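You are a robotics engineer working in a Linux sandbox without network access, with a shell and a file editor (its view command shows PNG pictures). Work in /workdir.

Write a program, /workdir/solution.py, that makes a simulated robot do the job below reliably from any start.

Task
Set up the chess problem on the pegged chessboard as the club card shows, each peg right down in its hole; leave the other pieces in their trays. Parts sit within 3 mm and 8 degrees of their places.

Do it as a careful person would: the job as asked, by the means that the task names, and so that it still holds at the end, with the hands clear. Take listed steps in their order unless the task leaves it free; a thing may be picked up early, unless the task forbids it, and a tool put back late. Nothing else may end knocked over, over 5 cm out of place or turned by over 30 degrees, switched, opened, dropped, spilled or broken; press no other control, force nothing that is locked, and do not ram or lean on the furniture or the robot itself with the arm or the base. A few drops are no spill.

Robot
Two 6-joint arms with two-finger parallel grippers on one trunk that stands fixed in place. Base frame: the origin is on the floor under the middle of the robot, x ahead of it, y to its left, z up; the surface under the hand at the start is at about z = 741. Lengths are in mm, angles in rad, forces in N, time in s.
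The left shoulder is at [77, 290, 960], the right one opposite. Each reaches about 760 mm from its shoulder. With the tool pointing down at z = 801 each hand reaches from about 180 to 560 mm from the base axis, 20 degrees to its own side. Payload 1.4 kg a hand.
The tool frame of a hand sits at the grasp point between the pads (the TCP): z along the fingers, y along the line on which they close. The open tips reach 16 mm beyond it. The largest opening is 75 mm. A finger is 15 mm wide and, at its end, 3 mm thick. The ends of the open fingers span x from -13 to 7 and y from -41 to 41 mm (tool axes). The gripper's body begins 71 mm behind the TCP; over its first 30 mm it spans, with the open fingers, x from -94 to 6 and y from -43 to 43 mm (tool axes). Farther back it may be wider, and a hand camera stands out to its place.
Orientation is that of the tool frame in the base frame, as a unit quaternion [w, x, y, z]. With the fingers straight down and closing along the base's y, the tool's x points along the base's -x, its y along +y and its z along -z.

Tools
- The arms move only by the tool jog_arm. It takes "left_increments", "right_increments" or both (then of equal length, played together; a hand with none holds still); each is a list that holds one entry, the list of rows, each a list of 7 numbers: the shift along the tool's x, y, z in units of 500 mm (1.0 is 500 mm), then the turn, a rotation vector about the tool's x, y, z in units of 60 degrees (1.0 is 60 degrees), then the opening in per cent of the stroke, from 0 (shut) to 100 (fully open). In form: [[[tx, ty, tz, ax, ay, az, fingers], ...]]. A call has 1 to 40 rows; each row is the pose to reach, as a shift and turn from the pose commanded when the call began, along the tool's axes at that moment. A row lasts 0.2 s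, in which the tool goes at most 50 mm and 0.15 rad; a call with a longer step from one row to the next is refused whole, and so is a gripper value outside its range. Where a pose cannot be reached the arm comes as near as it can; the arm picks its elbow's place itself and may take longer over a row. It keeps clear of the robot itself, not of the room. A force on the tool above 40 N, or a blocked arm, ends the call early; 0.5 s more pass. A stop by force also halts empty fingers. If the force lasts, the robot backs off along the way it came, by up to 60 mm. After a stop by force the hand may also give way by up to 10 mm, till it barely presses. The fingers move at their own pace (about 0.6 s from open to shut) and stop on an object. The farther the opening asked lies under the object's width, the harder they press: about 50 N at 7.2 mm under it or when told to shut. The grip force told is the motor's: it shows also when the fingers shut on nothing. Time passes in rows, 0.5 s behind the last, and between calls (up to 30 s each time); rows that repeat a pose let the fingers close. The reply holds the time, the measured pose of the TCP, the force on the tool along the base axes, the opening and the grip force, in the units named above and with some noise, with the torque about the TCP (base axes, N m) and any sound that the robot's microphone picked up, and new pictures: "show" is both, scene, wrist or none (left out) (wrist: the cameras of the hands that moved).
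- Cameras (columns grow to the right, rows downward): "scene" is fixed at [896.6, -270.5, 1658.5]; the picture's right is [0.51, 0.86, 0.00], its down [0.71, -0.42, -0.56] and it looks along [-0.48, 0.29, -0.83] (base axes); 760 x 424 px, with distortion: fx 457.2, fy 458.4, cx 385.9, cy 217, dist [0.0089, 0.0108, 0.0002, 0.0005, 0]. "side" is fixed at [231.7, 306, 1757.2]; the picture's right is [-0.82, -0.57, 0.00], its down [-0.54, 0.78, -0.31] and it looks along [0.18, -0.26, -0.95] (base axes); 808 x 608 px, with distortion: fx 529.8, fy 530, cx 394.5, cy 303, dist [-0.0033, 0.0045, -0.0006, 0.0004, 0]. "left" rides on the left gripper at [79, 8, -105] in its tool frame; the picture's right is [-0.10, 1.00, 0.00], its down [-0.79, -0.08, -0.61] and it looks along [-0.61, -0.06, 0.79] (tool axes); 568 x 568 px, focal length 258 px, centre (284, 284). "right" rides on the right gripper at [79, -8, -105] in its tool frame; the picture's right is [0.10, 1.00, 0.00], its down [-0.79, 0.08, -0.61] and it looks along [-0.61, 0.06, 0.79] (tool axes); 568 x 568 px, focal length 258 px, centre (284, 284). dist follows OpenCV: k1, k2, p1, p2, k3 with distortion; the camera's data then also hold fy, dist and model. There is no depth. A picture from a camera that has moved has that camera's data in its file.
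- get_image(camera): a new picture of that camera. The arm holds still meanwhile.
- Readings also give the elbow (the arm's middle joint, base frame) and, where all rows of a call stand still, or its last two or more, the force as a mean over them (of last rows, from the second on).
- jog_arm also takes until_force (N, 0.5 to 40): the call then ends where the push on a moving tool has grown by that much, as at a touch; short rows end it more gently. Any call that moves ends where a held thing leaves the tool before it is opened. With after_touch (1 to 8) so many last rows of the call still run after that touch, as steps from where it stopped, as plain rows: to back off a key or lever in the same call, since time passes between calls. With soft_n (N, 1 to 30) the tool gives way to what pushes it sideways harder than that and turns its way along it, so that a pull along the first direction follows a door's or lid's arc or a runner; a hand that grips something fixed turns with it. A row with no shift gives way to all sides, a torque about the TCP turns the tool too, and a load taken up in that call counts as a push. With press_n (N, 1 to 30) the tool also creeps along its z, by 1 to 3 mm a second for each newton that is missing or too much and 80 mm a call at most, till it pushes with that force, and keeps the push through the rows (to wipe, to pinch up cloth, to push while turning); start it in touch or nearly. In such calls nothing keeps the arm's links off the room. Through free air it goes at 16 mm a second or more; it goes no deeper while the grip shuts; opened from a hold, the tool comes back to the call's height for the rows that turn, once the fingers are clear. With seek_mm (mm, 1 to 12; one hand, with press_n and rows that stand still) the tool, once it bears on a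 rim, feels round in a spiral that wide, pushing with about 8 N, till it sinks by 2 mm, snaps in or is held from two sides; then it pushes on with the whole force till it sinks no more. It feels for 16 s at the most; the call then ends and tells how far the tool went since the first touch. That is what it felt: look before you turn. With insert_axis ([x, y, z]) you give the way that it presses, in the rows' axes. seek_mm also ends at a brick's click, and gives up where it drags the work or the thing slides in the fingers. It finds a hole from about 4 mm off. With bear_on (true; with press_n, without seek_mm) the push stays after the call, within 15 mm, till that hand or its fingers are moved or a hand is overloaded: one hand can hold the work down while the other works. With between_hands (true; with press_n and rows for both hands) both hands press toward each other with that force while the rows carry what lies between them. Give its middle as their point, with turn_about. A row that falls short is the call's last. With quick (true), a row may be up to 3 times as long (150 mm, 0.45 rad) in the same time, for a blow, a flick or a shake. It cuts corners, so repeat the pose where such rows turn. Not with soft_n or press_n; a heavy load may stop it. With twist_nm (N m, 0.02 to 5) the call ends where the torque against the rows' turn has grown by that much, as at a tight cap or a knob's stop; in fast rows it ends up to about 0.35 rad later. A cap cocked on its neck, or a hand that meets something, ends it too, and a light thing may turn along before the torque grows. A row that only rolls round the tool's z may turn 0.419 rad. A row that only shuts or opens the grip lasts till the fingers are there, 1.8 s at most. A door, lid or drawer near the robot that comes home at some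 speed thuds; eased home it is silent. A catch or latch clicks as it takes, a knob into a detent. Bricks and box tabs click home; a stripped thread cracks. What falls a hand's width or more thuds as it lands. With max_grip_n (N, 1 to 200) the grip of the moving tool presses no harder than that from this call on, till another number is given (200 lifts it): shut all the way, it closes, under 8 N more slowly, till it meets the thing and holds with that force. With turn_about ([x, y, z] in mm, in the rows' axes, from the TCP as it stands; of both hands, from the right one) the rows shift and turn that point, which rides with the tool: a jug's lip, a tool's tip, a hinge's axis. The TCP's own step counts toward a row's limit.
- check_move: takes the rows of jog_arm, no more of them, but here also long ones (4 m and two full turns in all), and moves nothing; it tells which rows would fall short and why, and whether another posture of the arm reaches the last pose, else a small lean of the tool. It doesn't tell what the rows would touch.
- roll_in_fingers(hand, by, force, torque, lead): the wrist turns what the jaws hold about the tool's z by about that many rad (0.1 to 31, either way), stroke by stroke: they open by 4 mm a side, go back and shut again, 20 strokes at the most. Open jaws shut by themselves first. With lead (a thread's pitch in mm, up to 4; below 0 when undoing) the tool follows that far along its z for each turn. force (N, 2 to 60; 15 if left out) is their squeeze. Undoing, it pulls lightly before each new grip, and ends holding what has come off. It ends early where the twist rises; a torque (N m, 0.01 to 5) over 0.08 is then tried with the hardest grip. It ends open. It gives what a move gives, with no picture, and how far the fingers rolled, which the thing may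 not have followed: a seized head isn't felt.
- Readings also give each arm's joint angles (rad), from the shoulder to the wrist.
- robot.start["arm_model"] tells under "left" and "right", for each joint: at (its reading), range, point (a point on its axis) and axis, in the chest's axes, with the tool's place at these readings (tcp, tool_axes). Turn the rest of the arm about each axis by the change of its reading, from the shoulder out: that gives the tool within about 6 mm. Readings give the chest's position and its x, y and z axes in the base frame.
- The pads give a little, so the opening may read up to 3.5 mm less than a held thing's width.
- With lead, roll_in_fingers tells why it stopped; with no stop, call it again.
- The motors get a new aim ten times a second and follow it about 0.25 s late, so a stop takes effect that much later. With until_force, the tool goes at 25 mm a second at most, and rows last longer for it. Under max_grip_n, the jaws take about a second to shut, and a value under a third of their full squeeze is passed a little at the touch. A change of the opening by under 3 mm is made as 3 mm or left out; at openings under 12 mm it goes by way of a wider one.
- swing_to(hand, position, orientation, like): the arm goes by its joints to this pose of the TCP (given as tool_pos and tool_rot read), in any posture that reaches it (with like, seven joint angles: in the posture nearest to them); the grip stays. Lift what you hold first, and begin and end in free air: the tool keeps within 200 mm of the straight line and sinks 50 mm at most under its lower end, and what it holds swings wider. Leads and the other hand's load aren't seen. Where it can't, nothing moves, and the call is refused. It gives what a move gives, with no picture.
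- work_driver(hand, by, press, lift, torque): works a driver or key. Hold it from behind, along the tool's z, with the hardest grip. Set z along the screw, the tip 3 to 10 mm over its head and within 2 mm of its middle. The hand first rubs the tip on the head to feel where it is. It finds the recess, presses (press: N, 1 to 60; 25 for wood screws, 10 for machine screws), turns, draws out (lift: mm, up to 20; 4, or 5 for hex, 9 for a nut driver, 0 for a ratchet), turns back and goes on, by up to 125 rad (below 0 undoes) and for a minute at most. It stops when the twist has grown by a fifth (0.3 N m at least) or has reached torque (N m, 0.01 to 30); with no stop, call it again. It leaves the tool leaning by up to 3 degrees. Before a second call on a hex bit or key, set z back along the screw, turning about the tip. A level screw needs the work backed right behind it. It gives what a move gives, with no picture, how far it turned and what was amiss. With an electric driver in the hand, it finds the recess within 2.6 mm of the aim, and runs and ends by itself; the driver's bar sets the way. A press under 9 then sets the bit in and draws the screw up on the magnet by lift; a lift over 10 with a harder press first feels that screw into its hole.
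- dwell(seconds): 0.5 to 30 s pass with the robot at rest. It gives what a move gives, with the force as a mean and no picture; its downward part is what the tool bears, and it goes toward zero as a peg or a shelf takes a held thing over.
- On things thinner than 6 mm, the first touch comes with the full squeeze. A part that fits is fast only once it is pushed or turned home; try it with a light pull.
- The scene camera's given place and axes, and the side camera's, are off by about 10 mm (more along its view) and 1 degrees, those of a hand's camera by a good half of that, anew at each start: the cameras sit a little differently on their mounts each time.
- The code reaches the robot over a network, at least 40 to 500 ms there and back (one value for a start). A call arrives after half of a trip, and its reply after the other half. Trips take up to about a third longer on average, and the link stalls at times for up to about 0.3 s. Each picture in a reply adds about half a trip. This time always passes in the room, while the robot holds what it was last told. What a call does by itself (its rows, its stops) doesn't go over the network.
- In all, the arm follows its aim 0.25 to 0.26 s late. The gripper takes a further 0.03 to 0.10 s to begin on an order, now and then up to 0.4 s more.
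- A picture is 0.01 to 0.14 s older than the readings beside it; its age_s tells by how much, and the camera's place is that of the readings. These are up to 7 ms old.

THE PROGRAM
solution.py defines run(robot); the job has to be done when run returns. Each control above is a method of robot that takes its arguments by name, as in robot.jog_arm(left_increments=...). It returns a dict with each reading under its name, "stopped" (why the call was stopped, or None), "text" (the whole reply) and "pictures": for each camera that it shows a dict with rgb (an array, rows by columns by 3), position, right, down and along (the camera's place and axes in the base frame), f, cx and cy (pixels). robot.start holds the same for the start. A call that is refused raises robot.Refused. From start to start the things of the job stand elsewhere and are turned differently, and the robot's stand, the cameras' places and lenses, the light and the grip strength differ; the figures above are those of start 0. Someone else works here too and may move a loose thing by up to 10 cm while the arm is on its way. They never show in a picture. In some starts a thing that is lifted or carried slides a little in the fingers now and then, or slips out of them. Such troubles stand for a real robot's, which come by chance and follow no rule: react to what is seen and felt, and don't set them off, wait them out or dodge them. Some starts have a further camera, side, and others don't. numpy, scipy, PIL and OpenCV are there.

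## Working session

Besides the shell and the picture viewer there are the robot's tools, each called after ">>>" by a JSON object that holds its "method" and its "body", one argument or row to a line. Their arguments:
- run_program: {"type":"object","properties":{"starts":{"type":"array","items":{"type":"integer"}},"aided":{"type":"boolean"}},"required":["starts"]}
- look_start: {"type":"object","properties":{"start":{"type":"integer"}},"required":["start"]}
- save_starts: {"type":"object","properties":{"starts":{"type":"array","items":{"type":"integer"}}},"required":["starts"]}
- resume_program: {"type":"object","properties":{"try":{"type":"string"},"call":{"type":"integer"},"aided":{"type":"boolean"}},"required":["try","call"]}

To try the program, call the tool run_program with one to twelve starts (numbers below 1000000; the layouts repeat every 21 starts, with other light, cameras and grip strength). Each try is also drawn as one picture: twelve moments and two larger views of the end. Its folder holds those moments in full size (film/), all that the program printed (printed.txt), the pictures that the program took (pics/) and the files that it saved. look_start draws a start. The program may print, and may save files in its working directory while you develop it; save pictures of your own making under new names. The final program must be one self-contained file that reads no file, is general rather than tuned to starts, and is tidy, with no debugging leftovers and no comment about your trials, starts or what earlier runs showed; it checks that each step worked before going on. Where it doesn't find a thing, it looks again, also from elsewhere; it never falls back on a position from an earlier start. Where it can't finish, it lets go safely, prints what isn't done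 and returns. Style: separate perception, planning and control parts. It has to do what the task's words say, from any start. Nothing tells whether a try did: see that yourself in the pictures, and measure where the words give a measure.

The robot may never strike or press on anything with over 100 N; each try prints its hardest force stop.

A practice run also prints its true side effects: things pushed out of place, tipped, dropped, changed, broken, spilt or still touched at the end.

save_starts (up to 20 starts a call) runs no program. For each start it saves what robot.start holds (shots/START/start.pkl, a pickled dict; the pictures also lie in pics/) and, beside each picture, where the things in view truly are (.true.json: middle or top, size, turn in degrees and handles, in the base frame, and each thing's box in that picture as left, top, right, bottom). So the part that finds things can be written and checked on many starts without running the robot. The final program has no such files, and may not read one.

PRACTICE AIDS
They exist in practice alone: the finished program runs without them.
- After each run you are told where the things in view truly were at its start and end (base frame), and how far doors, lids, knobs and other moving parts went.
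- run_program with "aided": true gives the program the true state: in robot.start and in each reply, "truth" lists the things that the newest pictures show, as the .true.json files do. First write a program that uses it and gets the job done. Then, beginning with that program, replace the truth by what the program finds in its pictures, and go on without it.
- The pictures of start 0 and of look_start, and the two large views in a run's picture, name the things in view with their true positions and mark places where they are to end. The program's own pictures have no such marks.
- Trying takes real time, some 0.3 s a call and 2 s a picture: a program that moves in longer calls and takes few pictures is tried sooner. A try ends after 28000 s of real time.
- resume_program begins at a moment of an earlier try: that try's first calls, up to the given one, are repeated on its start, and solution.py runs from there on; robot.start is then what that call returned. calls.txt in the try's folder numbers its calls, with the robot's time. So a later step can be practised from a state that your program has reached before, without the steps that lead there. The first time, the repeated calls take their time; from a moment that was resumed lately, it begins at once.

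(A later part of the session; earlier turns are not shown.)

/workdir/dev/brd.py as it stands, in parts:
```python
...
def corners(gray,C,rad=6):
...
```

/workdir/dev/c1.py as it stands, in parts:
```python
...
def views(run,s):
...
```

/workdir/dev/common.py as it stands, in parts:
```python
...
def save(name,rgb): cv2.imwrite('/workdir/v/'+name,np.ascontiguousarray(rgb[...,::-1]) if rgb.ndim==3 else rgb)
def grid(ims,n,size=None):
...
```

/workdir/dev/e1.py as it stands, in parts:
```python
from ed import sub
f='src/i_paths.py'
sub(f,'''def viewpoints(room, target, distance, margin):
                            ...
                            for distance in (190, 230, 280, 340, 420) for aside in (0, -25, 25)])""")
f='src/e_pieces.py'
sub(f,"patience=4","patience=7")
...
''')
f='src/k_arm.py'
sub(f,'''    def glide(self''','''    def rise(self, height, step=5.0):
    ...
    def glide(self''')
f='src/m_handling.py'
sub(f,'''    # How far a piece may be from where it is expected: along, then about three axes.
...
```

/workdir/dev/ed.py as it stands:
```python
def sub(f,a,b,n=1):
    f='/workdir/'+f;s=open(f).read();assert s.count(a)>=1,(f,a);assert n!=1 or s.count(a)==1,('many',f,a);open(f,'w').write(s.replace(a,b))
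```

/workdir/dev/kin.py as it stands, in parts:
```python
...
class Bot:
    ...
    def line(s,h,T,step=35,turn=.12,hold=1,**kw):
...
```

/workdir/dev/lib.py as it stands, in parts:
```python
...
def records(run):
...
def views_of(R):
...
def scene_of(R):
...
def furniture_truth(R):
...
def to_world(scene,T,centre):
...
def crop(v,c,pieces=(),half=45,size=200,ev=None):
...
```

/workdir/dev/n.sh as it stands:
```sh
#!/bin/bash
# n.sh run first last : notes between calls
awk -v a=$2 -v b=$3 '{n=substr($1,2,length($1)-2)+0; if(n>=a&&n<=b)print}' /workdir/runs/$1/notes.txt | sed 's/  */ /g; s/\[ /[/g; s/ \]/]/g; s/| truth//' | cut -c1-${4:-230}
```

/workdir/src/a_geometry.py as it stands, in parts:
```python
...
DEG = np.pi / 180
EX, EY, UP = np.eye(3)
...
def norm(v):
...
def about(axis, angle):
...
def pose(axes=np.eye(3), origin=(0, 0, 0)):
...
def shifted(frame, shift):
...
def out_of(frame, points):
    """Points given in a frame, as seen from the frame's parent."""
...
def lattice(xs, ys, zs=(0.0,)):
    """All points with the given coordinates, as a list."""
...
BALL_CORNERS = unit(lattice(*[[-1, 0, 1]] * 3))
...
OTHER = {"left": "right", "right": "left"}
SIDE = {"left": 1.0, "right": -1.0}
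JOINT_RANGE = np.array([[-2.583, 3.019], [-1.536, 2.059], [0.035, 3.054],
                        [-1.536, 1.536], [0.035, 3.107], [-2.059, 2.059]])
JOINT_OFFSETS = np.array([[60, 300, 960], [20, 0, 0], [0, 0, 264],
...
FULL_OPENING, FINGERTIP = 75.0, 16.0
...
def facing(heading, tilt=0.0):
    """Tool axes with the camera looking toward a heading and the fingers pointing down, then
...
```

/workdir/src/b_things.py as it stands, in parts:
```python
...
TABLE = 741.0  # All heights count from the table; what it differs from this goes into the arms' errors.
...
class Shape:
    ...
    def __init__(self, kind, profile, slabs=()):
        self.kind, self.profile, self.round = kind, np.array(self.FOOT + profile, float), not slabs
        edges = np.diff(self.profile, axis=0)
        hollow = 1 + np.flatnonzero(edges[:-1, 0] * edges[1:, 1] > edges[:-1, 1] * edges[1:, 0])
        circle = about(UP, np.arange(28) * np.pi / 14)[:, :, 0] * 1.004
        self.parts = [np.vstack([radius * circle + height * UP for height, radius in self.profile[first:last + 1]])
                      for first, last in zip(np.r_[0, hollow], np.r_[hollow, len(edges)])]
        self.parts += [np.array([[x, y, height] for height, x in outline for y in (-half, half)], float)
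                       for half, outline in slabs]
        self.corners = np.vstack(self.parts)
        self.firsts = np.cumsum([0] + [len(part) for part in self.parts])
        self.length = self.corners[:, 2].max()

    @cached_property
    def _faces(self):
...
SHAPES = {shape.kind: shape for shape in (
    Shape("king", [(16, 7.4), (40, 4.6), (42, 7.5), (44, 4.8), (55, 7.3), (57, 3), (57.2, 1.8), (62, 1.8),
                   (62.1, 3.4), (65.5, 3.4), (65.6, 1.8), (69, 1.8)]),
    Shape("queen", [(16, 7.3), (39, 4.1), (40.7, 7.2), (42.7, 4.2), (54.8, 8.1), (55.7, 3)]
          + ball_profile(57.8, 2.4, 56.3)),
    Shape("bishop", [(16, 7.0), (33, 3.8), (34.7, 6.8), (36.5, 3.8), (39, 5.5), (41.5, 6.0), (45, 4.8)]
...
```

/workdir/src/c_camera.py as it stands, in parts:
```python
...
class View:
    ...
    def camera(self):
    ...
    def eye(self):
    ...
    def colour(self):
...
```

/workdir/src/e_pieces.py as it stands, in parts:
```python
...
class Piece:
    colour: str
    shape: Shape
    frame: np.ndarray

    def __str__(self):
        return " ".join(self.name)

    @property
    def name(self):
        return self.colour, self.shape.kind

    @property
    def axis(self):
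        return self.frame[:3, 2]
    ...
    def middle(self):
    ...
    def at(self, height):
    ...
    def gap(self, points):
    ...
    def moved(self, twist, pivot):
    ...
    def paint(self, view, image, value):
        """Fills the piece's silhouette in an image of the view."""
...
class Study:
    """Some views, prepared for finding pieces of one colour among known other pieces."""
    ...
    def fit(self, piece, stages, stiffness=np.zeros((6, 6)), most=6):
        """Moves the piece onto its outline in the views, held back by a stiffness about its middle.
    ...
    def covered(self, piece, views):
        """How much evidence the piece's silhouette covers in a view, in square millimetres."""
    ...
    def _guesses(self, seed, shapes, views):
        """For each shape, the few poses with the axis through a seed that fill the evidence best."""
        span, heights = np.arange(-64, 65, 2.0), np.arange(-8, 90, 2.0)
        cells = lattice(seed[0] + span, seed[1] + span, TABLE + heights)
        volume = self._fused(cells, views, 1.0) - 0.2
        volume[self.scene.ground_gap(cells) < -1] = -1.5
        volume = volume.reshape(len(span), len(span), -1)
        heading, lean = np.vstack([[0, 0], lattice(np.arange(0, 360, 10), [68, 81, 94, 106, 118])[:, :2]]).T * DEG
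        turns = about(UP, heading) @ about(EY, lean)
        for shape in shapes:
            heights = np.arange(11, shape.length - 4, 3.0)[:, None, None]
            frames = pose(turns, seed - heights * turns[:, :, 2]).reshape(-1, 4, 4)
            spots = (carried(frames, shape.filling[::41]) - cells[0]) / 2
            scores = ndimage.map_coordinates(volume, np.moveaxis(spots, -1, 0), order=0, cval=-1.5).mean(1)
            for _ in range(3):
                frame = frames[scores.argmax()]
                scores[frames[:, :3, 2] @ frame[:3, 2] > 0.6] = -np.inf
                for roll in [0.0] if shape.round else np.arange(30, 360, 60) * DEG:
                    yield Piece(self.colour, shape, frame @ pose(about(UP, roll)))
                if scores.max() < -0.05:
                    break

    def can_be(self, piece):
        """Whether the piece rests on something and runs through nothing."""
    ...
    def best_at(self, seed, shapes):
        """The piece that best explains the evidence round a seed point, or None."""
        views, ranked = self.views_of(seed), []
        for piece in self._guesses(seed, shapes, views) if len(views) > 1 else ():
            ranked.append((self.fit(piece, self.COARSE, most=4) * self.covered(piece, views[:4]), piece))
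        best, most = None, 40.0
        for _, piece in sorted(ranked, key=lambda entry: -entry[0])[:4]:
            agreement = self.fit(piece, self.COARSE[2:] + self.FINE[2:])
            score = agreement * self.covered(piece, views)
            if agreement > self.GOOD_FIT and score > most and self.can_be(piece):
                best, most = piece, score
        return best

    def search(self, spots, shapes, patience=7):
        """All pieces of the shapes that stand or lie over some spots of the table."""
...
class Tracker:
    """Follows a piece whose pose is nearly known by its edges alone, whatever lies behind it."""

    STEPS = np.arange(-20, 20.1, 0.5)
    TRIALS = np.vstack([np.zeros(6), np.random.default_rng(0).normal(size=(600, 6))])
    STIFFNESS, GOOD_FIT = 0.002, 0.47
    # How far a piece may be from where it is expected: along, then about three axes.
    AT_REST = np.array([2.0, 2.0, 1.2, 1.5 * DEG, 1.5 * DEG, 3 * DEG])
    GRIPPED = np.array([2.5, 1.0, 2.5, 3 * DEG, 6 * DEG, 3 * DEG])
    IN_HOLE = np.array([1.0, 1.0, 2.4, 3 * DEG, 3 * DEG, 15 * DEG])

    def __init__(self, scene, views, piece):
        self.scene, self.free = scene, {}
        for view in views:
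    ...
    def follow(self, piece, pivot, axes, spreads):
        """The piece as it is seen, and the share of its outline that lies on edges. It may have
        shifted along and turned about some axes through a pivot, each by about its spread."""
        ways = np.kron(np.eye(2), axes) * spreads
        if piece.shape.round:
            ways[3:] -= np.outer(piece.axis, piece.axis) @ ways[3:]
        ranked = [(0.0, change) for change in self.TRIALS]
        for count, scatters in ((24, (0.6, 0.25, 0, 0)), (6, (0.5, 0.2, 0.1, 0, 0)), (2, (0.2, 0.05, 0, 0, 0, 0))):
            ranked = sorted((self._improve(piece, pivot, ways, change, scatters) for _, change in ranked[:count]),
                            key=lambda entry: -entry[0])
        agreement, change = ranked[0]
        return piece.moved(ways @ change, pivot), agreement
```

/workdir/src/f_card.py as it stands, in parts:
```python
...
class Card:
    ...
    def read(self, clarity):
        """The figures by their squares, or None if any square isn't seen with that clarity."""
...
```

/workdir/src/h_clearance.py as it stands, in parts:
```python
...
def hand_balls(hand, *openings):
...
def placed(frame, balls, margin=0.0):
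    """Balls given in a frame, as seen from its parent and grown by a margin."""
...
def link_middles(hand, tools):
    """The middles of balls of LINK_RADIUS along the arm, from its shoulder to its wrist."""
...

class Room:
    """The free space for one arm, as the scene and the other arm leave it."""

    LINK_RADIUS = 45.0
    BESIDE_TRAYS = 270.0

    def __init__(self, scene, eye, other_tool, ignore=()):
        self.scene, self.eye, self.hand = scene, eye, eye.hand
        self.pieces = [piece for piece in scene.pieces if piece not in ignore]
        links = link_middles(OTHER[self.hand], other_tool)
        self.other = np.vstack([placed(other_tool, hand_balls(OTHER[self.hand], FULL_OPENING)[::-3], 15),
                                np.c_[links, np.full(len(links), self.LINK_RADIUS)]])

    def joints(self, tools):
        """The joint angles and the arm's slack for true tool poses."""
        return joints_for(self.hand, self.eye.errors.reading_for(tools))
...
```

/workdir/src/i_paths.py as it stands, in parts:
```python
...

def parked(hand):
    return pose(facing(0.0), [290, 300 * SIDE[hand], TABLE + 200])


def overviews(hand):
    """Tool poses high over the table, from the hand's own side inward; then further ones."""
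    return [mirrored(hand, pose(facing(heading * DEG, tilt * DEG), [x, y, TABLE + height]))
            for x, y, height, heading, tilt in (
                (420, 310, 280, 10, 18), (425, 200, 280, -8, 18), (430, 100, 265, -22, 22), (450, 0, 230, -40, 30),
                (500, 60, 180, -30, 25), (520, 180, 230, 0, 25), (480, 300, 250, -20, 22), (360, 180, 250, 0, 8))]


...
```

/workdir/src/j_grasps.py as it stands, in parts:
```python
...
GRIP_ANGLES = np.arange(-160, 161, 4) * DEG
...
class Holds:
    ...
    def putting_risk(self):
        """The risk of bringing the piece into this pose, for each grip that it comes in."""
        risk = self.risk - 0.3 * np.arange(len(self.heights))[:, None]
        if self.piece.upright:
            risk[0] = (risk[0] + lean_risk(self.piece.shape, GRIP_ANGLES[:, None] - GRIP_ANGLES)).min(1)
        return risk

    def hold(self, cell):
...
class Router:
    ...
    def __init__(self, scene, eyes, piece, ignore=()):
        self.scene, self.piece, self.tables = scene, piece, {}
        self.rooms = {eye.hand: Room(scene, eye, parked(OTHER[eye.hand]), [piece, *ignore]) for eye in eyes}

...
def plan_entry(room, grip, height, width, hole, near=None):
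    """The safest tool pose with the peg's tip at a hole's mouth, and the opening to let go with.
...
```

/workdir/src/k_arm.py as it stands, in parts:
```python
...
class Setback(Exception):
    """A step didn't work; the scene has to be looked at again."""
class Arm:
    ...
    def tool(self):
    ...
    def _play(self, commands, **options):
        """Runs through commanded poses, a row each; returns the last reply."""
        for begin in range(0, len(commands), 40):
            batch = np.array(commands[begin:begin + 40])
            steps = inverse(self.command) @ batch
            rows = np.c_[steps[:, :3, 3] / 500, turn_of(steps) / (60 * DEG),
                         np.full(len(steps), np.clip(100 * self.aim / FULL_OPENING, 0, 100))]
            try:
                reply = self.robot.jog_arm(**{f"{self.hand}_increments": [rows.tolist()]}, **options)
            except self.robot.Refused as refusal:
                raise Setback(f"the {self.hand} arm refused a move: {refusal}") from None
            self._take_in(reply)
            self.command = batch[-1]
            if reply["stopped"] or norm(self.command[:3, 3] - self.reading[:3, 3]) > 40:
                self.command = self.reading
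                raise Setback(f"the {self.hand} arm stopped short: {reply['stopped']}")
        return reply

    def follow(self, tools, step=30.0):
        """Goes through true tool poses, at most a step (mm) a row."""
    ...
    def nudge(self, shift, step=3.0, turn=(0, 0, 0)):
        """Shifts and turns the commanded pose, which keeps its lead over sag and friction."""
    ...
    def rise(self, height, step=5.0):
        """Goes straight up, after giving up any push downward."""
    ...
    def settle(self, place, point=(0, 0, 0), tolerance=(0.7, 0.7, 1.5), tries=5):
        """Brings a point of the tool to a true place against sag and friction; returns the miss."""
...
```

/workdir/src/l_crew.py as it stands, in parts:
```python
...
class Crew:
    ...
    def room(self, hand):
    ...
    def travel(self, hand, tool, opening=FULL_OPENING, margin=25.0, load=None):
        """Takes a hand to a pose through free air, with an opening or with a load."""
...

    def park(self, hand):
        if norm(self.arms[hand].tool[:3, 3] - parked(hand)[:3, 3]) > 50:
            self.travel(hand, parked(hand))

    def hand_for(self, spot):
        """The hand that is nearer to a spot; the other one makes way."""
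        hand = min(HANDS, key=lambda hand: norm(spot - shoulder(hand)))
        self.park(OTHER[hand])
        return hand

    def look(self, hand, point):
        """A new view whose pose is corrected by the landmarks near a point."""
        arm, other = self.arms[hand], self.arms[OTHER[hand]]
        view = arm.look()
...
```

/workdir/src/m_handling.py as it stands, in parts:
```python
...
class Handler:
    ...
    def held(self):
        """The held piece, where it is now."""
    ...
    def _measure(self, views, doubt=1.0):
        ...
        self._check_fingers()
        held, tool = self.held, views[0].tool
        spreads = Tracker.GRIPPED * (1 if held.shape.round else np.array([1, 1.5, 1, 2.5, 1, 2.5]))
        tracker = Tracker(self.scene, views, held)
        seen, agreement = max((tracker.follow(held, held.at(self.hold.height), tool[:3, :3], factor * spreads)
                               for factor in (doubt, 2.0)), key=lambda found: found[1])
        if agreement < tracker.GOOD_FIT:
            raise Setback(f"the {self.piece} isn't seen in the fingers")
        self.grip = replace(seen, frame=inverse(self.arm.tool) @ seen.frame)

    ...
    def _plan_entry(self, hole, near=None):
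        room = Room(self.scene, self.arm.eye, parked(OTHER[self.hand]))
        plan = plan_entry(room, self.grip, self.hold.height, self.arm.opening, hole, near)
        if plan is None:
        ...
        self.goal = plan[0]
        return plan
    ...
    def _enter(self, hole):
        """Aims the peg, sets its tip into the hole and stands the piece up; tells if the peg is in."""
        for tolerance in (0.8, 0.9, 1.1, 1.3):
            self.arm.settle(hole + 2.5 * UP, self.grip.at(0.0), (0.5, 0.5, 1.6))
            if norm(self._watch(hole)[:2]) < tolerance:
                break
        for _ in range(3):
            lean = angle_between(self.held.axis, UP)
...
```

```bash
cd /workdir/dev && export OMP_NUM_THREADS=1 OPENBLAS_NUM_THREADS=1 && ./n.sh 016_start9 62 80 190; ./n.sh 016_start9 545 660 165
```

```text
[62] aim 0.58 shift [0.8 0.9 -0.9] togo [2.2 1.1 -54.9] lead [1. 0.3 0.1]
[64] aim 0.65 shift [1.2 1.3 -0.7] togo [0.1 0.4 -26.6] lead [0.9 0.5 -0.7]
[72] aim 0.72 shift [1.3 0.8 -0.4] togo [0.6 -0.3 -0.3] lead [0.1 0.1 -3.4]
[76] held 0.75/0.79 open 13.3 pivot [1.2 0.5 13.8] gamma 127 out 10 dtip [-1.3 -8.8 2.9] tilt 92  d[2.5 3.1 -1.6] tilt 94 @76
[76] SETBACK there is no free way for the right arm
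[76] RECOVER there is no free way for the right arm
[549] held 0.55/0.58 open 13.3 pivot [-11.5 5.3 10.2] gamma -25 out 4 dtip [3.5 0.4 -4.8] tilt 20 tip [0.7 -3.3 9.5]  d[0.7 -4.3 -9.2] tilt 27 @549
[556] held 0.56/0.56 open 13.3 pivot [-11.4 5.3 9.9] gamma -25 out 4 dtip [0.1 -0. -0.4] tilt 20 tip [-0.4 0.2 1.6]  d[0.7 -4.8 -9.2] tilt 27 @556
[561] held 0.50/0.62 open 13.3 pivot [-11.1 5.3 11.6] gamma -47 out 5 dtip [-12. -0.7 -7.3] tilt 5 tip [-8.3 -10.5 -8.]  d[-1. -5.8 -10.1] tilt 27 @561
[561] ENTER FAILED
[564] held 0.55/0.57 open 13.3 pivot [-5.2 4.8 9.5] gamma -54 out 3 dtip [2.9 1. -5.5] tilt 9 tip [-8.9 -12.2 9.]  d[-0.4 -5.2 -4.3] tilt 27 @564
[571] held 0.56/0.61 open 13.3 pivot [-7.9 6.5 2.5] gamma -41 out 5 dtip [3.5 0.2 -0.4] tilt 6 tip [1.4 2.5 4.3]  d[-1.8 -8.9 -1.8] tilt 27 @571
[576] held 0.64/0.65 open 13.3 pivot [-7.3 6.6 1.7] gamma -41 out 5 dtip [0.7 0.1 -0.8] tilt 7 tip [1.1 2.6 4.1]  d[-2. -10. -1.] tilt 27 @576
[582] held 0.58/0.62 open 13.3 pivot [-9.4 5.8 12.5] gamma -39 out 4 dtip [-1.3 0.2 11.6] tilt 7 tip [4.3 5.5 -7.4]  d[2. -4.2 -9.5] tilt 27 @582
[589] held 0.57/0.60 open 13.3 pivot [-8.1 6. 10.9] gamma -38 out 4 dtip [1.6 0.2 -1.4] tilt 8 tip [-0.3 0.5 4.7]  d[1.4 -4.4 -7.5] tilt 27 @589
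[594] held 0.53/0.57 open 13.3 pivot [-12.8 5. 12.9] gamma -51 out 5 dtip [-10.8 -1.6 -4.] tilt 7 tip [-6.6 -7.6 -9.7]  d[-1.9 -6.6 -12.9] tilt 27 @594
[594] ENTER FAILED
[597] held 0.56/0.60 open 13.3 pivot [-9.8 5.6 13.3] gamma -39 out 4 dtip [8.8 1.3 6.2] tilt 7 tip [0.7 0.2 3.5]  d[1.3 -3.5 -10.7] tilt 27 @597
[604] held 0.59/0.58 open 13.3 pivot [-9.8 5.6 13.3] gamma -39 out 4 dtip [-0.1 -0.1 -0.] tilt 7 tip [1.5 -1.6 4.3]  d[2. -4.2 -10.9] tilt 27 @604
[609] held 0.56/0.59 open 13.3 pivot [-7.7 6.1 10.4] gamma -39 out 4 dtip [2.3 0.5 -2.7] tilt 7 tip [-0.2 -1.1 5.2]  d[1.3 -4.8 -6.9] tilt 27 @609
[614] held 0.59/0.58 open 13.3 pivot [-7.4 6.1 9.9] gamma -38 out 4 dtip [0.4 0. -0.4] tilt 7 tip [0.4 -1.3 3.7]  d[1.7 -4.1 -6.5] tilt 27 @614
[618] held 0.58/0.58 open 13.3 pivot [-6.8 6.2 9.1] gamma -38 out 4 dtip [0.7 0.1 -0.7] tilt 8 tip [0.4 0.2 3.]  d[1.6 -4.7 -5.2] tilt 27 @618
[622] held 0.47/0.60 open 13.3 pivot [-4.5 6.7 0.1] gamma -26 out 4 dtip [9.3 0.5 -4.6] tilt 19 tip [2.5 3.1 3.4]  d[0.1 -6.7 2.9] tilt 27 @622
[622] ENTER FAILED
[625] held 0.62/0.62 open 13.3 pivot [-4.2 6.8 0.] gamma -26 out 4 dtip [0.1 0.1 -0.2] tilt 19 tip [2.2 3.4 5.2]  d[0.9 -7.2 3.7] tilt 27 @625
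[625] SETBACK the peg of the white queen doesn't go in
[625] RECOVER the peg of the white queen doesn't go in
[634] laid white queen [319.3 216. 758.9] tilt 62 head 150  d[0.9 5. 8.9] tilt 92 @634
[634] ADVANCE d5 2 cpu 219
[639] LOSE examine white queen [319.3 216. 758.9] tilt 62 head 150  d[0.9 5. 8.9] tilt 92 @639
[639] found white queen [319.2 210.5 750.] tilt 92 head 166  d[0.7 -0.5 -0.] tilt 92 @639
[639] ADVANCE d5 3 cpu 220
[643] PLAN H white queen [319. 210.6 750.3] tilt 91 head 166  d[0.6 -0.4 0.3] tilt 92 @643 risk 2.2 left s 53.5 open 34 [290.4 217.5 758.4] tilt 39 head -14 roll 0 s
[645] aim 0.70 shift [0.6 0.1 -0.1] togo [-0.3 4.5 -56.8] lead [-1.2 3.8 -2.5]
[647] aim 0.71 shift [0.5 0.1 -0.] togo [-1.1 4.9 -57.5] lead [-2. 7.9 -35.]
[648] SETBACK the left arm stopped short: None
[648] RECOVER the left arm stopped short: None
[649] ADVANCE d5 4 cpu 230
[653] PLAN H white queen [319.3 210.5 750.3] tilt 92 head 166  d[0.8 -0.5 0.3] tilt 92 @653 risk 2.5 right s 53.5 open 41 [293.1 214.6 761.5] tilt -31 head 177 roll 
[654] SETBACK there is no free way for the right arm
[654] RECOVER there is no free way for the right arm
[654] ADVANCE d5 5 cpu 238
[658] PLAN H white queen [319.2 210.5 750.2] tilt 92 head 166  d[0.8 -0.5 0.2] tilt 92 @658 risk 2.9 left s 53.5 open 41 [291.3 218.7 760.3] tilt 39 head -29 roll 0 
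[660] aim 0.74 shift [0.5 0. 0.] togo [0.5 0.9 -53.7] lead [-0.2 0.1 -0.2]
```

```bash
cd /workdir/dev && export OMP_NUM_THREADS=1 OPENBLAS_NUM_THREADS=1 && ./n.sh 016_start9 495 546 200 | grep -v aim; cat > fit.py <<'E'
"fit.py run first last [half]: crops of the fits"
from lib import *
run=sys.argv[1];R=records(run);V={v.n:v for v in views_of(R)};best={}
for r in R:
    if r['kind']=='fit' and int(sys.argv[2])<=r['call']<=int(sys.argv[3]) and r['agree']>best.get(r['call'],{'agree':-9})['agree']:best[r['call']]=r
a=[];b=[]
for r in best.values():
    p=Piece(r['piece'][0],SHAPES[r['piece'][1]],r['piece'][2])
    for n in r['views']:
        im=crop(V[n],p.middle,half=float(sys.argv[4]) if len(sys.argv)>4 else 42,size=210);cv2.putText(im,f"{n}{V[n].hand[0]} {r['agree']:.2f}",(3,14),0,.5,(255,255,0),1);a.append(im);b.append(crop(V[n],p.middle,[p],half=float(sys.argv[4]) if len(sys.argv)>4 else 42,size=210))
a,b=a[:7],b[:7];save('fit.png',grid(a+b,len(a)))
E
python fit.py 016_start9 500 530
```

```text
[497] held 0.69/0.75 open 13.3 pivot [1.7 -0.2 12.2] gamma -52 out 0 dtip [-16.2 4.3 -9.] tilt 4 tip [-4.6 -15.8 0.1]  d[-0.1 0.4 0.1] tilt 4 @497
[504] held 0.47/0.56 open 13.3 pivot [2.2 -1.7 14.9] gamma -54 out -2 dtip [-0.4 0.2 1.3] tilt 9 tip [0.1 -0.2 2.1]  d[0.6 5.4 -3.3] tilt 27 @504
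[508] held 0.49/0.51 open 13.3 pivot [2.8 -3.6 20.3] gamma -38 out 3 dtip [8.2 -5.6 13.4] tilt 7 tip [4.1 16.3 -9.]  d[3.1 12.6 -6.2] tilt 27 @508
[508] ENTER FAILED
[511] held 0.47/0.53 open 13.3 pivot [-0. -4. 22.8] gamma -46 out 3 dtip [-7.1 -0.1 -1.3] tilt 3 tip [0.7 11.6 -2.]  d[1.1 12.3 -10.] tilt 27 @511
[515] held 0.47/0.48 open 13.3 pivot [-0.6 -4.7 23.6] gamma -47 out 4 dtip [-0.9 -1.9 0.4] tilt 5 tip [-1.1 2.5 2.8]  d[0.8 12.1 -11.2] tilt 27 @515
[521] held 0.48/0.48 open 13.3 pivot [-0.2 -4.5 23.] gamma -47 out 4 dtip [0.3 0.1 -0.7] tilt 5 tip [-0.6 -0.2 2.8]  d[0.4 12.4 -10.2] tilt 27 @521
[526] held 0.43/0.53 open 13.3 pivot [-8.5 0.9 22.8] gamma -32 out 6 dtip [-0.1 4.3 6.5] tilt 14 tip [6. 0.6 -11.1]  d[3. 6.3 -16.] tilt 27 @526
[526] ENTER FAILED
[529] held 0.45/0.57 open 13.3 pivot [-7. 0.2 19.4] gamma -34 out 13 dtip [0.9 -5.2 -4.7] tilt 17 tip [0.3 1.6 5.5]  d[0.6 6.1 -12.7] tilt 27 @529
[535] held 0.52/0.51 open 13.3 pivot [-6.8 0.3 19.3] gamma -34 out 13 dtip [0.2 -0.5 -0.3] tilt 17 tip [0.1 0.7 3.2]  d[0.7 6. -12.] tilt 27 @535
[539] held 0.48/0.58 open 13.3 pivot [-13.4 4.9 12.7] gamma -25 out 4 dtip [-1.7 11.2 -2.6] tilt 20 tip [7.6 -8.7 -3.8]  d[0.4 -3.3 -12.7] tilt 27 @539
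[539] ENTER FAILED
[542] held 0.59/0.56 open 13.3 pivot [-15.3 4.8 14.9] gamma -25 out 4 dtip [-1.7 0.1 2.2] tilt 21 tip [7.5 -8.3 -1.5]  d[1.2 -3.9 -15.4] tilt 27 @542
```

View /workdir/v/fit.png

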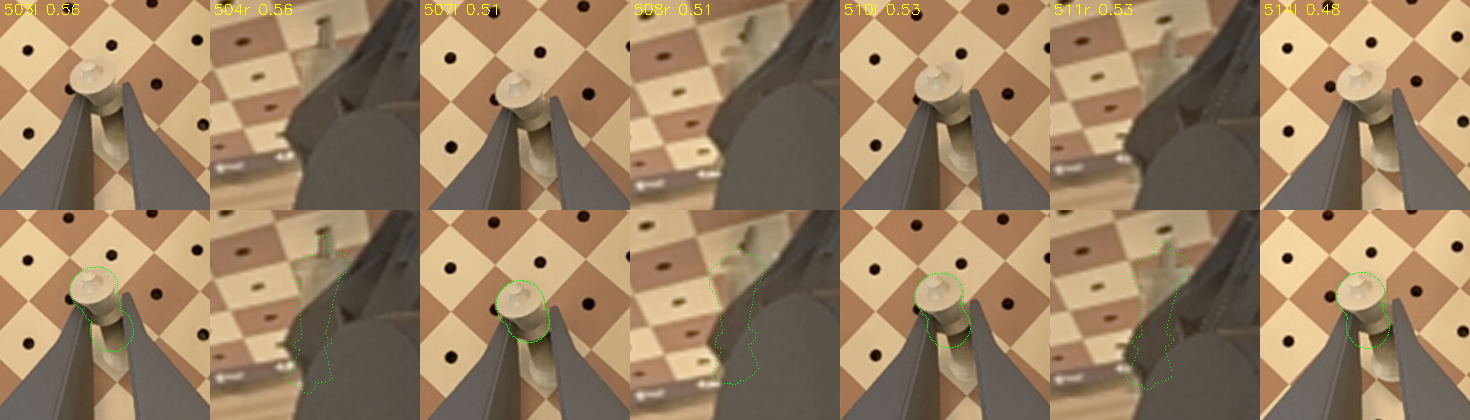

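```bash
cd /workdir/dev && cat > st.py <<'E'
"st.py runglob: insertion statistics"
import glob,re,sys,collections
G=collections.defaultdict(list)
for f in sorted(sum((glob.glob(f'/workdir/runs/{a}/notes.txt') for a in sys.argv[1:]),[])):
    for blk in re.split(r'(?=\[\d+\]  PLAN )',open(f).read())[1:]:
        m=re.match(r'\[(\d+)\]  PLAN H (\w+) (\w+)',blk);blk=blk.split('ADVANCE')[0]
        if m and ' over ' in blk:
            g=int(re.findall(r'gamma (-?\d+)',blk.split(' over ')[0])[-1]);k=blk.count('ENTER FAILED')
            G[min(max(g//20*20,-60),60)].append(m[2][0]+{'knight':'N'}.get(m[3],m[3][0].upper())+('' if not k else str(k))+('' if 'seated' in blk else '!'))
for g in sorted(G):print(g,' '.join(G[g]))
E
python st.py '01[4-6]_*'; ./n.sh 016_start9 478 494 200 | grep -v aim;  ./n.sh 016_start9 56 60 250
```

```text
-60 wP bK bR wQ7! wQ1
-40 wK3 wK6 bK wQ2! bK!
0 wK wQ wP bR2 wK wK bP wK
20 wP bP wP bP wP bP bP bP bK bP
40 bR bP bP wN bR bP wN bR bP bR bP bR bK bP bP wN wK wP bK bR bP bP wN wK bR bP bP
60 bK wQ bK bK wQ wK wN wQ wN wQ wP bK wN wP
[483] held 0.50/0.55 open 13.3 pivot [5.6 -0.6 13.6] gamma -32 out 6 dtip [0.1 2.1 -6.4] tilt 14 tip [0.3 -5.1 7.6]  d[2.9 6. 1.8] tilt 2 @483
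[490] held 0.58/0.61 open 13.3 pivot [7.1 -1.2 11.9] gamma -31 out 5 dtip [2.1 0.1 -1.2] tilt 15 tip [1.7 -1. 5.6]  d[2.2 6.8 4.7] tilt 3 @490
[56] found black queen [510. -179. 777.] tilt 0 head -29  d[0.3 -0.6 -1.] tilt 0 @56
[56] found black knight [586.1 -230.7 770.7] tilt 1 head 30  d[0.2 0.7 -1.3] tilt 0 @56
[56] found black pawn [446.2 -75.3 765.5] tilt 1 head -124  d[-0.3 -0.4 0.5] tilt 0 @56
[56] found black king [645.4 -128.6 753.5] tilt 93 head 47  d[-0.5 0.4 -0.5] tilt 93 @56
[56] found black pawn [615. -79.8 764.6] tilt 1 head 3  d[0.1 0.3 -0.4] tilt 0 @56
[56] found black rook [449.9 -287.2 754.5] tilt 92 head -95  d[0.9 -0.3 -0.5] tilt 92 @56
[56] ADVANCE h8 1 cpu 32
[60] PLAN T black king [645.3 -128.5 753.8] tilt 93 head 47  d[-0.5 0.5 -0.2] tilt 93 @60 risk 4.5 right s 54 open 39 [654.2 -116.7 763.9] tilt 35 head 33 roll -1 skew 15 pad [2.3 0. 12.] to [317.9 217.1 749.4]
```

```bash
cd /workdir/dev && export OMP_NUM_THREADS=1 OPENBLAS_NUM_THREADS=1 && python - <<'E'
from ed import sub
sub('src/a_geometry.py','''JOINT_RANGE = np.array([[-2.583, 3.019], [-1.536, 2.059], [0.035, 3.054],
''','''JOINT_RANGE = np.array([[-2.583, 3.019], [-1.536, 2.059], [0.035, 2.65],  # Folded more, the arm meets itself.
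''')
f='src/h_clearance.py'
sub(f,'''    """The free space for one arm, as the scene and the other arm leave it."""

    LINK_RADIUS = 45.0
    BESIDE_TRAYS = 270.0

    def __init__(self, scene, eye, other_tool, ignore=()):
''','''    """The free space for one arm, as the scene and the other arm leave it. With no pose given,
    the other arm is taken to be somewhere about its parking place."""

    LINK_RADIUS = 45.0
    BESIDE_TRAYS, BETWEEN_ARMS, TRUNK = 270.0, 45.0, 40.0

    def __init__(self, scene, eye, other_tool=None, ignore=()):
''')
sub(f,'''        links = link_middles(OTHER[self.hand], other_tool)
        self.other = np.vstack([placed(other_tool, hand_balls(OTHER[self.hand], FULL_OPENING)[::-3], 15),
                                np.c_[links, np.full(len(links), self.LINK_RADIUS)]])
''','''        other, margin = OTHER[self.hand], self.BETWEEN_ARMS
        if other_tool is None:
            other_tool, margin = parked(other), 2 * margin
        links = link_middles(other, other_tool)
        self.other = np.vstack([placed(other_tool, hand_balls(other, FULL_OPENING)[::-3], margin),
                                np.c_[links, np.full(len(links), self.LINK_RADIUS + margin)]])
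''')
sub(f,', TRUNK = 270.0, 45.0, 40.0',' = 270.0, 45.0')
sub('src/i_paths.py','''def parked(hand):
    return pose(facing(0.0), [290, 300 * SIDE[hand], TABLE + 200])


''','')
sub(f,'''class Room:''','''def parked(hand):
    return pose(facing(0.0), [290, 350 * SIDE[hand], TABLE + 200])


class Room:''')
f='src/j_grasps.py'
sub(f,'Room(scene, eye, parked(OTHER[eye.hand]), [piece, *ignore])','Room(scene, eye, ignore=[piece, *ignore])')
sub(f,'''        """The risk of bringing the piece into this pose, for each grip that it comes in."""''','''        """The risk of bringing the piece into this pose, for each grip that it comes in. At angles
        below zero, the piece's head and the fingers hide its peg from the camera."""''')
sub(f,'''GRIP_ANGLES[:, None] - GRIP_ANGLES)).min(1)
''','''GRIP_ANGLES[:, None] - GRIP_ANGLES)).min(1)
            risk += np.interp(GRIP_ANGLES / DEG, [-20, 0, 16], [2.5, 0.3, 0.0])
''')
f='src/m_handling.py'
sub(f,'''        room = Room(self.scene, self.arm.eye, parked(OTHER[self.hand]))
        plan = plan_entry(room, self.grip,''','''        plan = plan_entry(Room(self.scene, self.arm.eye), self.grip,''')
sub(f,'''        held, tool = self.held, views[0].tool
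        spreads = Tracker.GRIPPED * (1 if held.shape.round else np.array([1, 1.5, 1, 2.5, 1, 2.5]))
        tracker = Tracker(self.scene, views, held)
        seen, agreement = max((tracker.follow(held, held.at(self.hold.height), tool[:3, :3], factor * spreads)
                               for factor in (doubt, 2.0)), key=lambda found: found[1])
        if agreement < tracker.GOOD_FIT:
''','''        held, axes = self.held, views[0].tool[:3, :3]
        off_middle, most = self.grip.at(self.hold.height)[1], 0.7 if held.shape.round else 3.0
        held.frame = shifted(held.frame, (np.clip(off_middle, -most, most) - off_middle) * axes[:, 1])
        seen, agreement = Tracker(self.scene, views, held).follow_held(held, held.at(self.hold.height), axes, doubt)
        if agreement < Tracker.GOOD_FIT:
''')
sub('src/e_pieces.py','''        return piece.moved(ways @ change, pivot), agreement''','''        return piece.moved(ways @ change, pivot), agreement

    def follow_held(self, piece, pivot, tool_axes, doubt):
        """The same for a piece in the fingers, which may have swung far round their closing line."""
        spreads = self.GRIPPED * (1 if piece.shape.round else np.array([1, 1.5, 1, 2.5, 1, 2.5]))
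        best, most = piece, -np.inf
        for swing, factor in ((0, doubt), (0, 2.0), (20, 1.2), (-20, 1.2), (40, 1.2), (-40, 1.2)):
            if swing == 0 or most < self.SURE_FIT:
                swung = piece.moved(np.r_[0, 0, 0, swing * DEG * tool_axes[:, 1]], pivot)
                seen, agreement = self.follow(swung, pivot, tool_axes, factor * spreads)
                if agreement - 0.001 * abs(swing) > most:
                    best, most = seen, agreement - 0.001 * abs(swing)
        return best, most''')
sub('src/e_pieces.py','STIFFNESS, GOOD_FIT = 0.002, 0.47','STIFFNESS, GOOD_FIT, SURE_FIT = 0.002, 0.47, 0.63')
sub(f,'''        for tolerance in (0.8, 0.9, 1.1, 1.3):
            self.arm.settle(''','''        for tolerance in (0.8, 0.9, 1.1, 1.3):
            tip = self.held.at(0.0) - hole
            if tip[2] < 4 < norm(tip[:2]):
                self.arm.rise(7 - tip[2], 3.0)
            self.arm.settle(''')
sub('src/k_arm.py','''            if reply["stopped"] or norm(self.command[:3, 3] - self.reading[:3, 3]) > 40:
                self.command = self.reading
                raise Setback(f"the {self.hand} arm stopped short: {reply['stopped']}")
''','''            if reply["stopped"] or "would meet" in reply["text"] or norm(self.command[:3, 3] - self.reading[:3, 3]) > 40:
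                self.command = self.reading
                raise Setback(f"the {self.hand} arm stopped short ({reply['stopped'] or 'out of reach'})")
''')
sub('src/l_crew.py','''    def park(self, hand):
        if norm(self.arms[hand].tool[:3, 3] - parked(hand)[:3, 3]) > 50:
            self.travel(hand, parked(hand))
''','''    def park(self, hand):
        """Takes an empty hand out of the way; where that is blocked, it first edges into the open."""
        arm = self.arms[hand]
        for tries_left in (3, 2, 1, 0):
            try:
                if norm(arm.tool[:3, 3] - parked(hand)[:3, 3]) > 40:
                    self.travel(hand, parked(hand))
                return
            except Setback:
                if not tries_left:
                    raise
                arm.nudge(way_out(self.room(hand), arm.tool, hand_balls(hand, arm.opening)), 6.0)
''')
sub('src/i_paths.py','''def overviews(hand):''','''def way_out(room, tool, balls):
    """The short straight shift along which a hand gains the most room."""
    shifts = 35 * BALL_CORNERS[BALL_CORNERS[:, 2] >= 0]
    gaps = sum(room.gap(shifted(tool, share * shifts), balls) for share in (0.15, 0.3, 0.6, 1.0))
    return shifts[np.argmax(gaps + 20 * np.minimum(room.joints(shifted(tool, shifts))[1], 2))]


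def overviews(hand):''')
E
./n.sh 016_start7 548 560 200; ./n.sh 016_start9 764 776 200; ./n.sh 016_start7 92 106 200; ./n.sh 016_start18 672 685 200;  python ev.py 016_start11 black king 36 60 60
```

```text
[551] locate l aim False [0. 0. 0. 0. 0. 0.]
[551] aim 0.52 shift [0.1 0.7 0.1] togo [-2.2 0.3 -1.2] lead [-2.1 -0.5 1.]
[554] locate l aim False [0. 0. 0. 0. 0. 0.]
[554] SETBACK things round the white pawn aren't where they were
[554] RECOVER 0.45 things round the white pawn aren't where they were
[555] ADVANCE g2 2 cpu 229
[560] PLAN H white pawn [426.5 282.5 753.7] tilt 99 head -173  d[0.3 0.7 -0.3] tilt 100 @560 risk 4.2 left s 30 open 30 [408.5 280.2 761.3] tilt 51 head 7 roll 0 skew 0 pad [2.3 -0. 12.] to [517.8 -81
[767] locate l aim False [0. 0. 0. 0. 0. 0.]
[767] aim 0.51 shift [-0.1 0.2 0.1] togo [-4.4 -0.5 -0.8] lead [-3.8 1.3 -2.3]
[770] locate l aim False [0. 0. 0. 0. 0. 0.]
[770] SETBACK things round the white pawn aren't where they were
[770] RECOVER 0.43 things round the white pawn aren't where they were
[771] ADVANCE g2 2 cpu 282
[776] PLAN T white pawn [381.7 391.4 753.9] tilt 100 head -173  d[-0.1 0.3 -0.1] tilt 100 @776 risk 4.4 left s 33 open 30 [367.3 389.6 763.5] tilt 12 head 7 roll 0 skew -0 pad [1.2 0. 12.] to [317.9 2
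[94] held 0.66/0.68 open 14.0 pivot [-1.7 1.6 18.6] gamma -32 out -6 dtip [1.2 -0. -2.1] tilt 1 tip [0.4 1.2 -2.7]  d[-0.5 -2.8 -9.2] tilt 18 @94
[100] LOSE set black king [483.6 -54.4 787.6] tilt 1 head 127  d[-22.8 24.4 16.6] tilt 93 @100
[100] SETBACK the black king isn't seen sitting in its hole
[100] RECOVER 0.22 the black king isn't seen sitting in its hole
[101] ADVANCE h8 2 cpu 59
[672] held 0.64/0.55 open 13.8 pivot [10.5 1. 14.] gamma -31 out 2 dtip [0.3 0.2 0.2] tilt 2 tip [1.9 -0.8 -6.3]  d[11.2 6.4 -1.2] tilt 37 @672
[679] LOSE set white queen [601.1 70.7 782.7] tilt 3 head -165  d[6. 0.8 10.7] tilt 92 @679
[679] SETBACK the white queen isn't seen sitting in its hole
[679] RECOVER 0.46 the white queen isn't seen sitting in its hole
[681] ADVANCE d5 2 cpu 249
[540.55 -19.96 756.  ]
[(48, True), (50, True), (54, True), (56, True), (58, True), (60, True)]
```

View /workdir/v/ev.png

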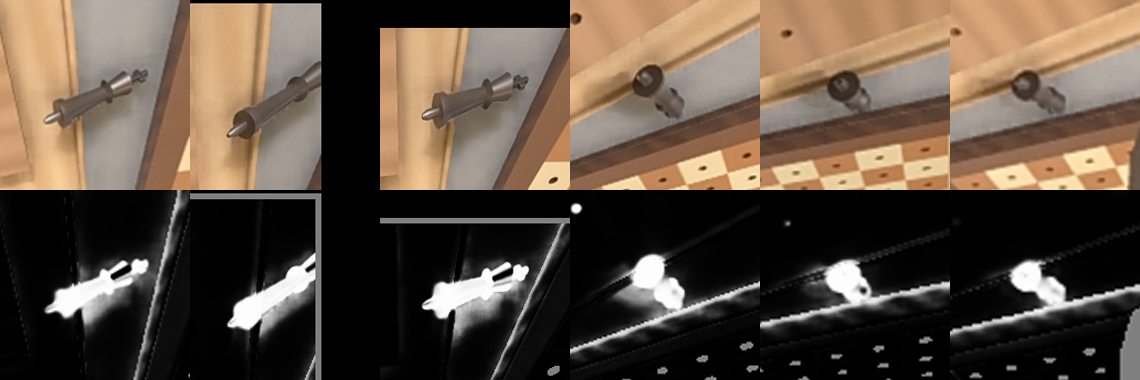

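```bash
cd /workdir/dev && export OMP_NUM_THREADS=1 OPENBLAS_NUM_THREADS=1 && ./n.sh 016_start11 40 64 200 | grep found; cat > q14.py <<'E'
"q14.py run colour kind first last: candidates at the true place"
from lib import *
run,col,kind=sys.argv[1:4];R=records(run);S=scene_of(R);T=furniture_truth(R)
V=[v for v in views_of(R) if int(sys.argv[4])<=v.n<=int(sys.argv[5]) and v.located]
c=[to_world(S,T,t['centre']) for v in V for t in v.truth if t['name']==f'{col} pegged {kind}'][0]
st=Study(S,V,col);views=st.views_of(c);ranked=[]
for p in st._guesses(c,list(SHAPES.values()),views):ranked.append((st.fit(p,st.COARSE,most=4)*st.covered(p,views[:4]),p))
for s,p in sorted(ranked,key=lambda e:-e[0])[:6]:
    a=st.fit(p,st.COARSE[2:]+st.FINE[2:]);print(f'{s:.0f}',p,p.middle-c,p.axis,f'{a:.2f} {st.covered(p,views):.0f}',st.can_be(p))
E
python q14.py 016_start11 black king 44 60
```

```text
[45] found white queen [528.8 422. 777.9] tilt 0 head 171  d[-0.1 -0.6 -0.1] tilt 0 @45
[45] found white bishop [521.2 541.8 774.6] tilt 0 head 84  d[0.6 0.3 -0.4] tilt 0 @45
[45] found white king [386.2 538.3 757.2] tilt 84 head -179  d[0.5 1.3 -0.8] tilt 85 @45
[45] found white rook [451.5 537.3 770.9] tilt 0 head -167  d[0.8 0.6 -0.1] tilt 0 @45
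[45] found white knight [628.1 433.4 753.1] tilt 98 head 65  d[-0.6 -1.2 -0.9] tilt 97 @45
[45] found white pawn [392.4 492.6 766.2] tilt 1 head -32  d[0.2 1.5 0.2] tilt 0 @45
[45] found white knight [698.6 628.9 750.1] tilt 97 head -81  d[69.8 194.3 -3.9] tilt 97 @45
[62] found black queen [495.4 -161.9 776.9] tilt 0 head -46  d[0.4 0.6 -1.1] tilt 0 @62
[62] found black knight [568.8 -217.2 771.] tilt 1 head 70  d[0.3 -0.5 -2.] tilt 0 @62
[62] found black pawn [548.1 -269.7 764.9] tilt 1 head -95  d[-1.1 0.2 -1.1] tilt 0 @62
[62] found black pawn [427.5 -85.9 765.3] tilt 0 head -167  d[1.2 1.2 -0.7] tilt 0 @62
[62] found black queen [542.9 -23.9 756.2] tilt 108 head 93  d[47.9 138.5 -21.8] tilt 0 @62
[62] found black rook [481.6 -268.7 754.3] tilt 92 head -42  d[-0.5 0.9 -0.7] tilt 92 @62
360 black king [ 1.99 -0.02 -0.8 ] [-0.06  0.95 -0.31] 0.73 474 True
295 black queen [ 2.36 -4.05  0.36] [-0.05  0.95 -0.31] 0.67 456 True
210 black rook [  2.05 -11.12   4.23] [-0.12  0.98 -0.18] 0.55 444 False
204 black knight [ 1.29 -9.65  2.82] [-0.17  0.95 -0.25] 0.55 394 False
202 black bishop [ 0.69 -7.4   3.79] [-0.19  0.97 -0.15] 0.57 406 False
200 black knight [ 0.92 -9.72  4.89] [-0.21  0.97 -0.09] 0.50 412 True
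```

```bash
cd /workdir/dev && export OMP_NUM_THREADS=1 OPENBLAS_NUM_THREADS=1 && python - <<'E'
from ed import sub
f='src/e_pieces.py'
sub(f,'''        best, most = None, 40.0
        for _, piece in sorted(ranked, key=lambda entry: -entry[0])[:4]:
            agreement = self.fit(piece, self.COARSE[2:] + self.FINE[2:])
            score = agreement * self.covered(piece, views)
            if agreement > self.GOOD_FIT and score > most and self.can_be(piece):
                best, most = piece, score
        return best
''','''        best = self.best_of([piece for _, piece in sorted(ranked, key=lambda entry: -entry[0])[:4]], views)
        return best and self.identify(best)

    def best_of(self, pieces, views, bonus=1.0):
        """Of some pieces, fitted to the views, the likeliest one, or None. The first has a bonus."""
        best, most = None, 40.0
        for piece in pieces:
            piece.agreement = self.fit(piece, self.COARSE[2:] + self.FINE[2:])
            score = piece.agreement * self.covered(piece, views) * (bonus if piece is pieces[0] else 1.0)
            if piece.agreement > self.GOOD_FIT and score > most and self.can_be(piece):
                best, most = piece, score
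        return best

    def identify(self, piece, bonus=1.0):
        """The likeliest piece of any kind with its foot where this one's is, or None."""
        others = [replace(piece, shape=shape, frame=piece.frame @ pose(about(UP, roll)))
                  for shape in SHAPES.values() for roll in shape.rolls]
        views = self.views_of(piece.middle)
        return self.best_of([replace(piece)] + others, views, bonus) if views else None
''')
sub(f,'[0.0] if shape.round else np.arange(30, 360, 60) * DEG:','shape.rolls:')
sub(f,'''    frame: np.ndarray

    def __str__''','''    frame: np.ndarray
    agreement: float = 1.0  # The share of its outline that was seen.

    def __str__''')
sub('src/b_things.py','''        self.length = self.corners[:, 2].max()
''','''        self.length = self.corners[:, 2].max()
        self.rolls = [0.0] if self.round else np.arange(30, 360, 60) * DEG
''')
E
cat > sv.py <<'E'
"sv.py runs: replay the first surveys"
from lib import *
for run in sys.argv[1:]:
    R=records(run);S=scene_of(R);T=furniture_truth(R);V=[v for v in views_of(R) if v.tag=='survey'][:16];t0=time.time()
    TT=[t for v in V for t in v.truth if ' pegged ' in t['name']]
    for tray,vs in zip(S.trays[::-1],(V[:8],V[8:])):
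        vs=[v for v in vs if v.located];n=len(S.pieces)
        S.search(vs,out_of(tray.frame, lattice(np.arange(-215, 216, 3), np.arange(-230, 165, 3))),True)
        for p in S.pieces[n:]:
            st=Study(S,vs,p.colour);w=st.views_of(p.middle);p.ev=np.mean([st.evidence[v][p.paint(v,np.zeros_like(v.unmasked),1)*v.unmasked>0].mean() for v in w]);p.nv=len(w)
    o=[]
    for p in S.pieces:
        d=min([norm(to_world(S,T,t['centre'])-p.middle) for t in TT if t['name']==f'{p.colour} pegged {p.shape.kind}']+[999])
        o.append(f"{p.colour[0]}{ {'knight':'N'}.get(p.shape.kind,p.shape.kind[0].upper())}{p.agreement*100:.0f}/{p.ev*100:.0f}"+('' if d<3.5 else f'(d{d:.0f} v{p.nv} {p.middle.round()})'))
    print(run,len(o),*o,f'{time.time()-t0:.0f}s',flush=True)
E
(python sv.py 016_start{0,3,7,9} 015_start1 014_start11 > /tmp/a.txt & python sv.py 016_start{11,18} 015_start14 014_start{3,7,9} > /tmp/b.txt; wait); cat /tmp/a.txt /tmp/b.txt
```

```text
016_start0 12 wB83/80 wR70/73 wP78/63 wQ81/50 wK81/58 wN79/41 bN81/76 bP76/72 bP71/75 bQ90/84 bR71/78 bK79/71 22s
016_start3 14 wB75/87 wK83/85 wR76/67 wQ81/63 wN79/51 wP73/31 wN54/49(d320 v2 [700. 610. 750.]) wN53/33(d278 v3 [703. 563. 749.]) bP78/73 bR74/81 bQ90/81 bN81/76 bP73/84 bK81/69 24s
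016_start7 12 wB74/78 wN74/70 wK77/49 wR76/58 wP75/32 wQ85/54 bP68/66 bN78/73 bP69/54 bQ83/79 bR71/80 bK79/63 28s
016_start9 12 wB72/86 wN83/70 wR73/71 wK82/77 wQ82/59 wP78/38 bQ91/81 bN84/78 bP81/68 bK78/70 bP85/69 bR68/86 21s
015_start1 12 wB86/84 wK85/67 wQ82/61 wR72/67 wP70/57 wN89/68 bR70/82 bN83/79 bP72/76 bP78/67 bQ89/78 bK74/66 23s
016_start11 13 wQ80/87 wB76/89 wK72/52 wR72/76 wN70/65 wP68/39 wN52/39(d211 v4 [702. 632. 747.]) bQ88/78 bN82/80 bP80/69 bP75/63 bK73/72 bR70/79 34s
016_start18 12 wB72/83 wK76/70 wR67/65 wQ74/50 wN81/46 wP75/27 bP72/59 bN75/74 bP73/68 bQ85/77 bR69/75 bK67/57 31s
015_start14 12 wR76/67 wB76/71 wK81/72 wN63/53 wQ70/50 wP73/43 bP77/74 bN70/74 bQ78/70 bK71/75 bR65/73 bP67/62 25sTraceback (most recent call last):
  File "/workdir/dev/sv.py", line 4, in <module>
    R=records(run);S=scene_of(R);T=furniture_truth(R);V=[v for v in views_of(R) if v.tag=='survey'][:16];t0=time.time()
                     ~~~~~~~~^^^
  File "/workdir/dev/lib.py", line 26, in scene_of
    r=[r for r in R if r['kind']=='scene'][0];S=Scene();S.board=Board(r['board']);S.trays=sorted([Tray(f) for f in r['trays']],key=lambda t:t.frame[1,3]);return S
      ~~~~~~~~~~~~~~~~~~~~~~~~~~~~~~~~~~~~^^^
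IndexError: list index out of range
Traceback (most recent call last):
  File "/workdir/dev/sv.py", line 4, in <module>
    R=records(run);S=scene_of(R);T=furniture_truth(R);V=[v for v in views_of(R) if v.tag=='survey'][:16];t0=time.time()
                     ~~~~~~~~^^^
  File "/workdir/dev/lib.py", line 26, in scene_of
    r=[r for r in R if r['kind']=='scene'][0];S=Scene();S.board=Board(r['board']);S.trays=sorted([Tray(f) for f in r['trays']],key=lambda t:t.frame[1,3]);return S
      ~~~~~~~~~~~~~~~~~~~~~~~~~~~~~~~~~~~~^^^
IndexError: list index out of range
```

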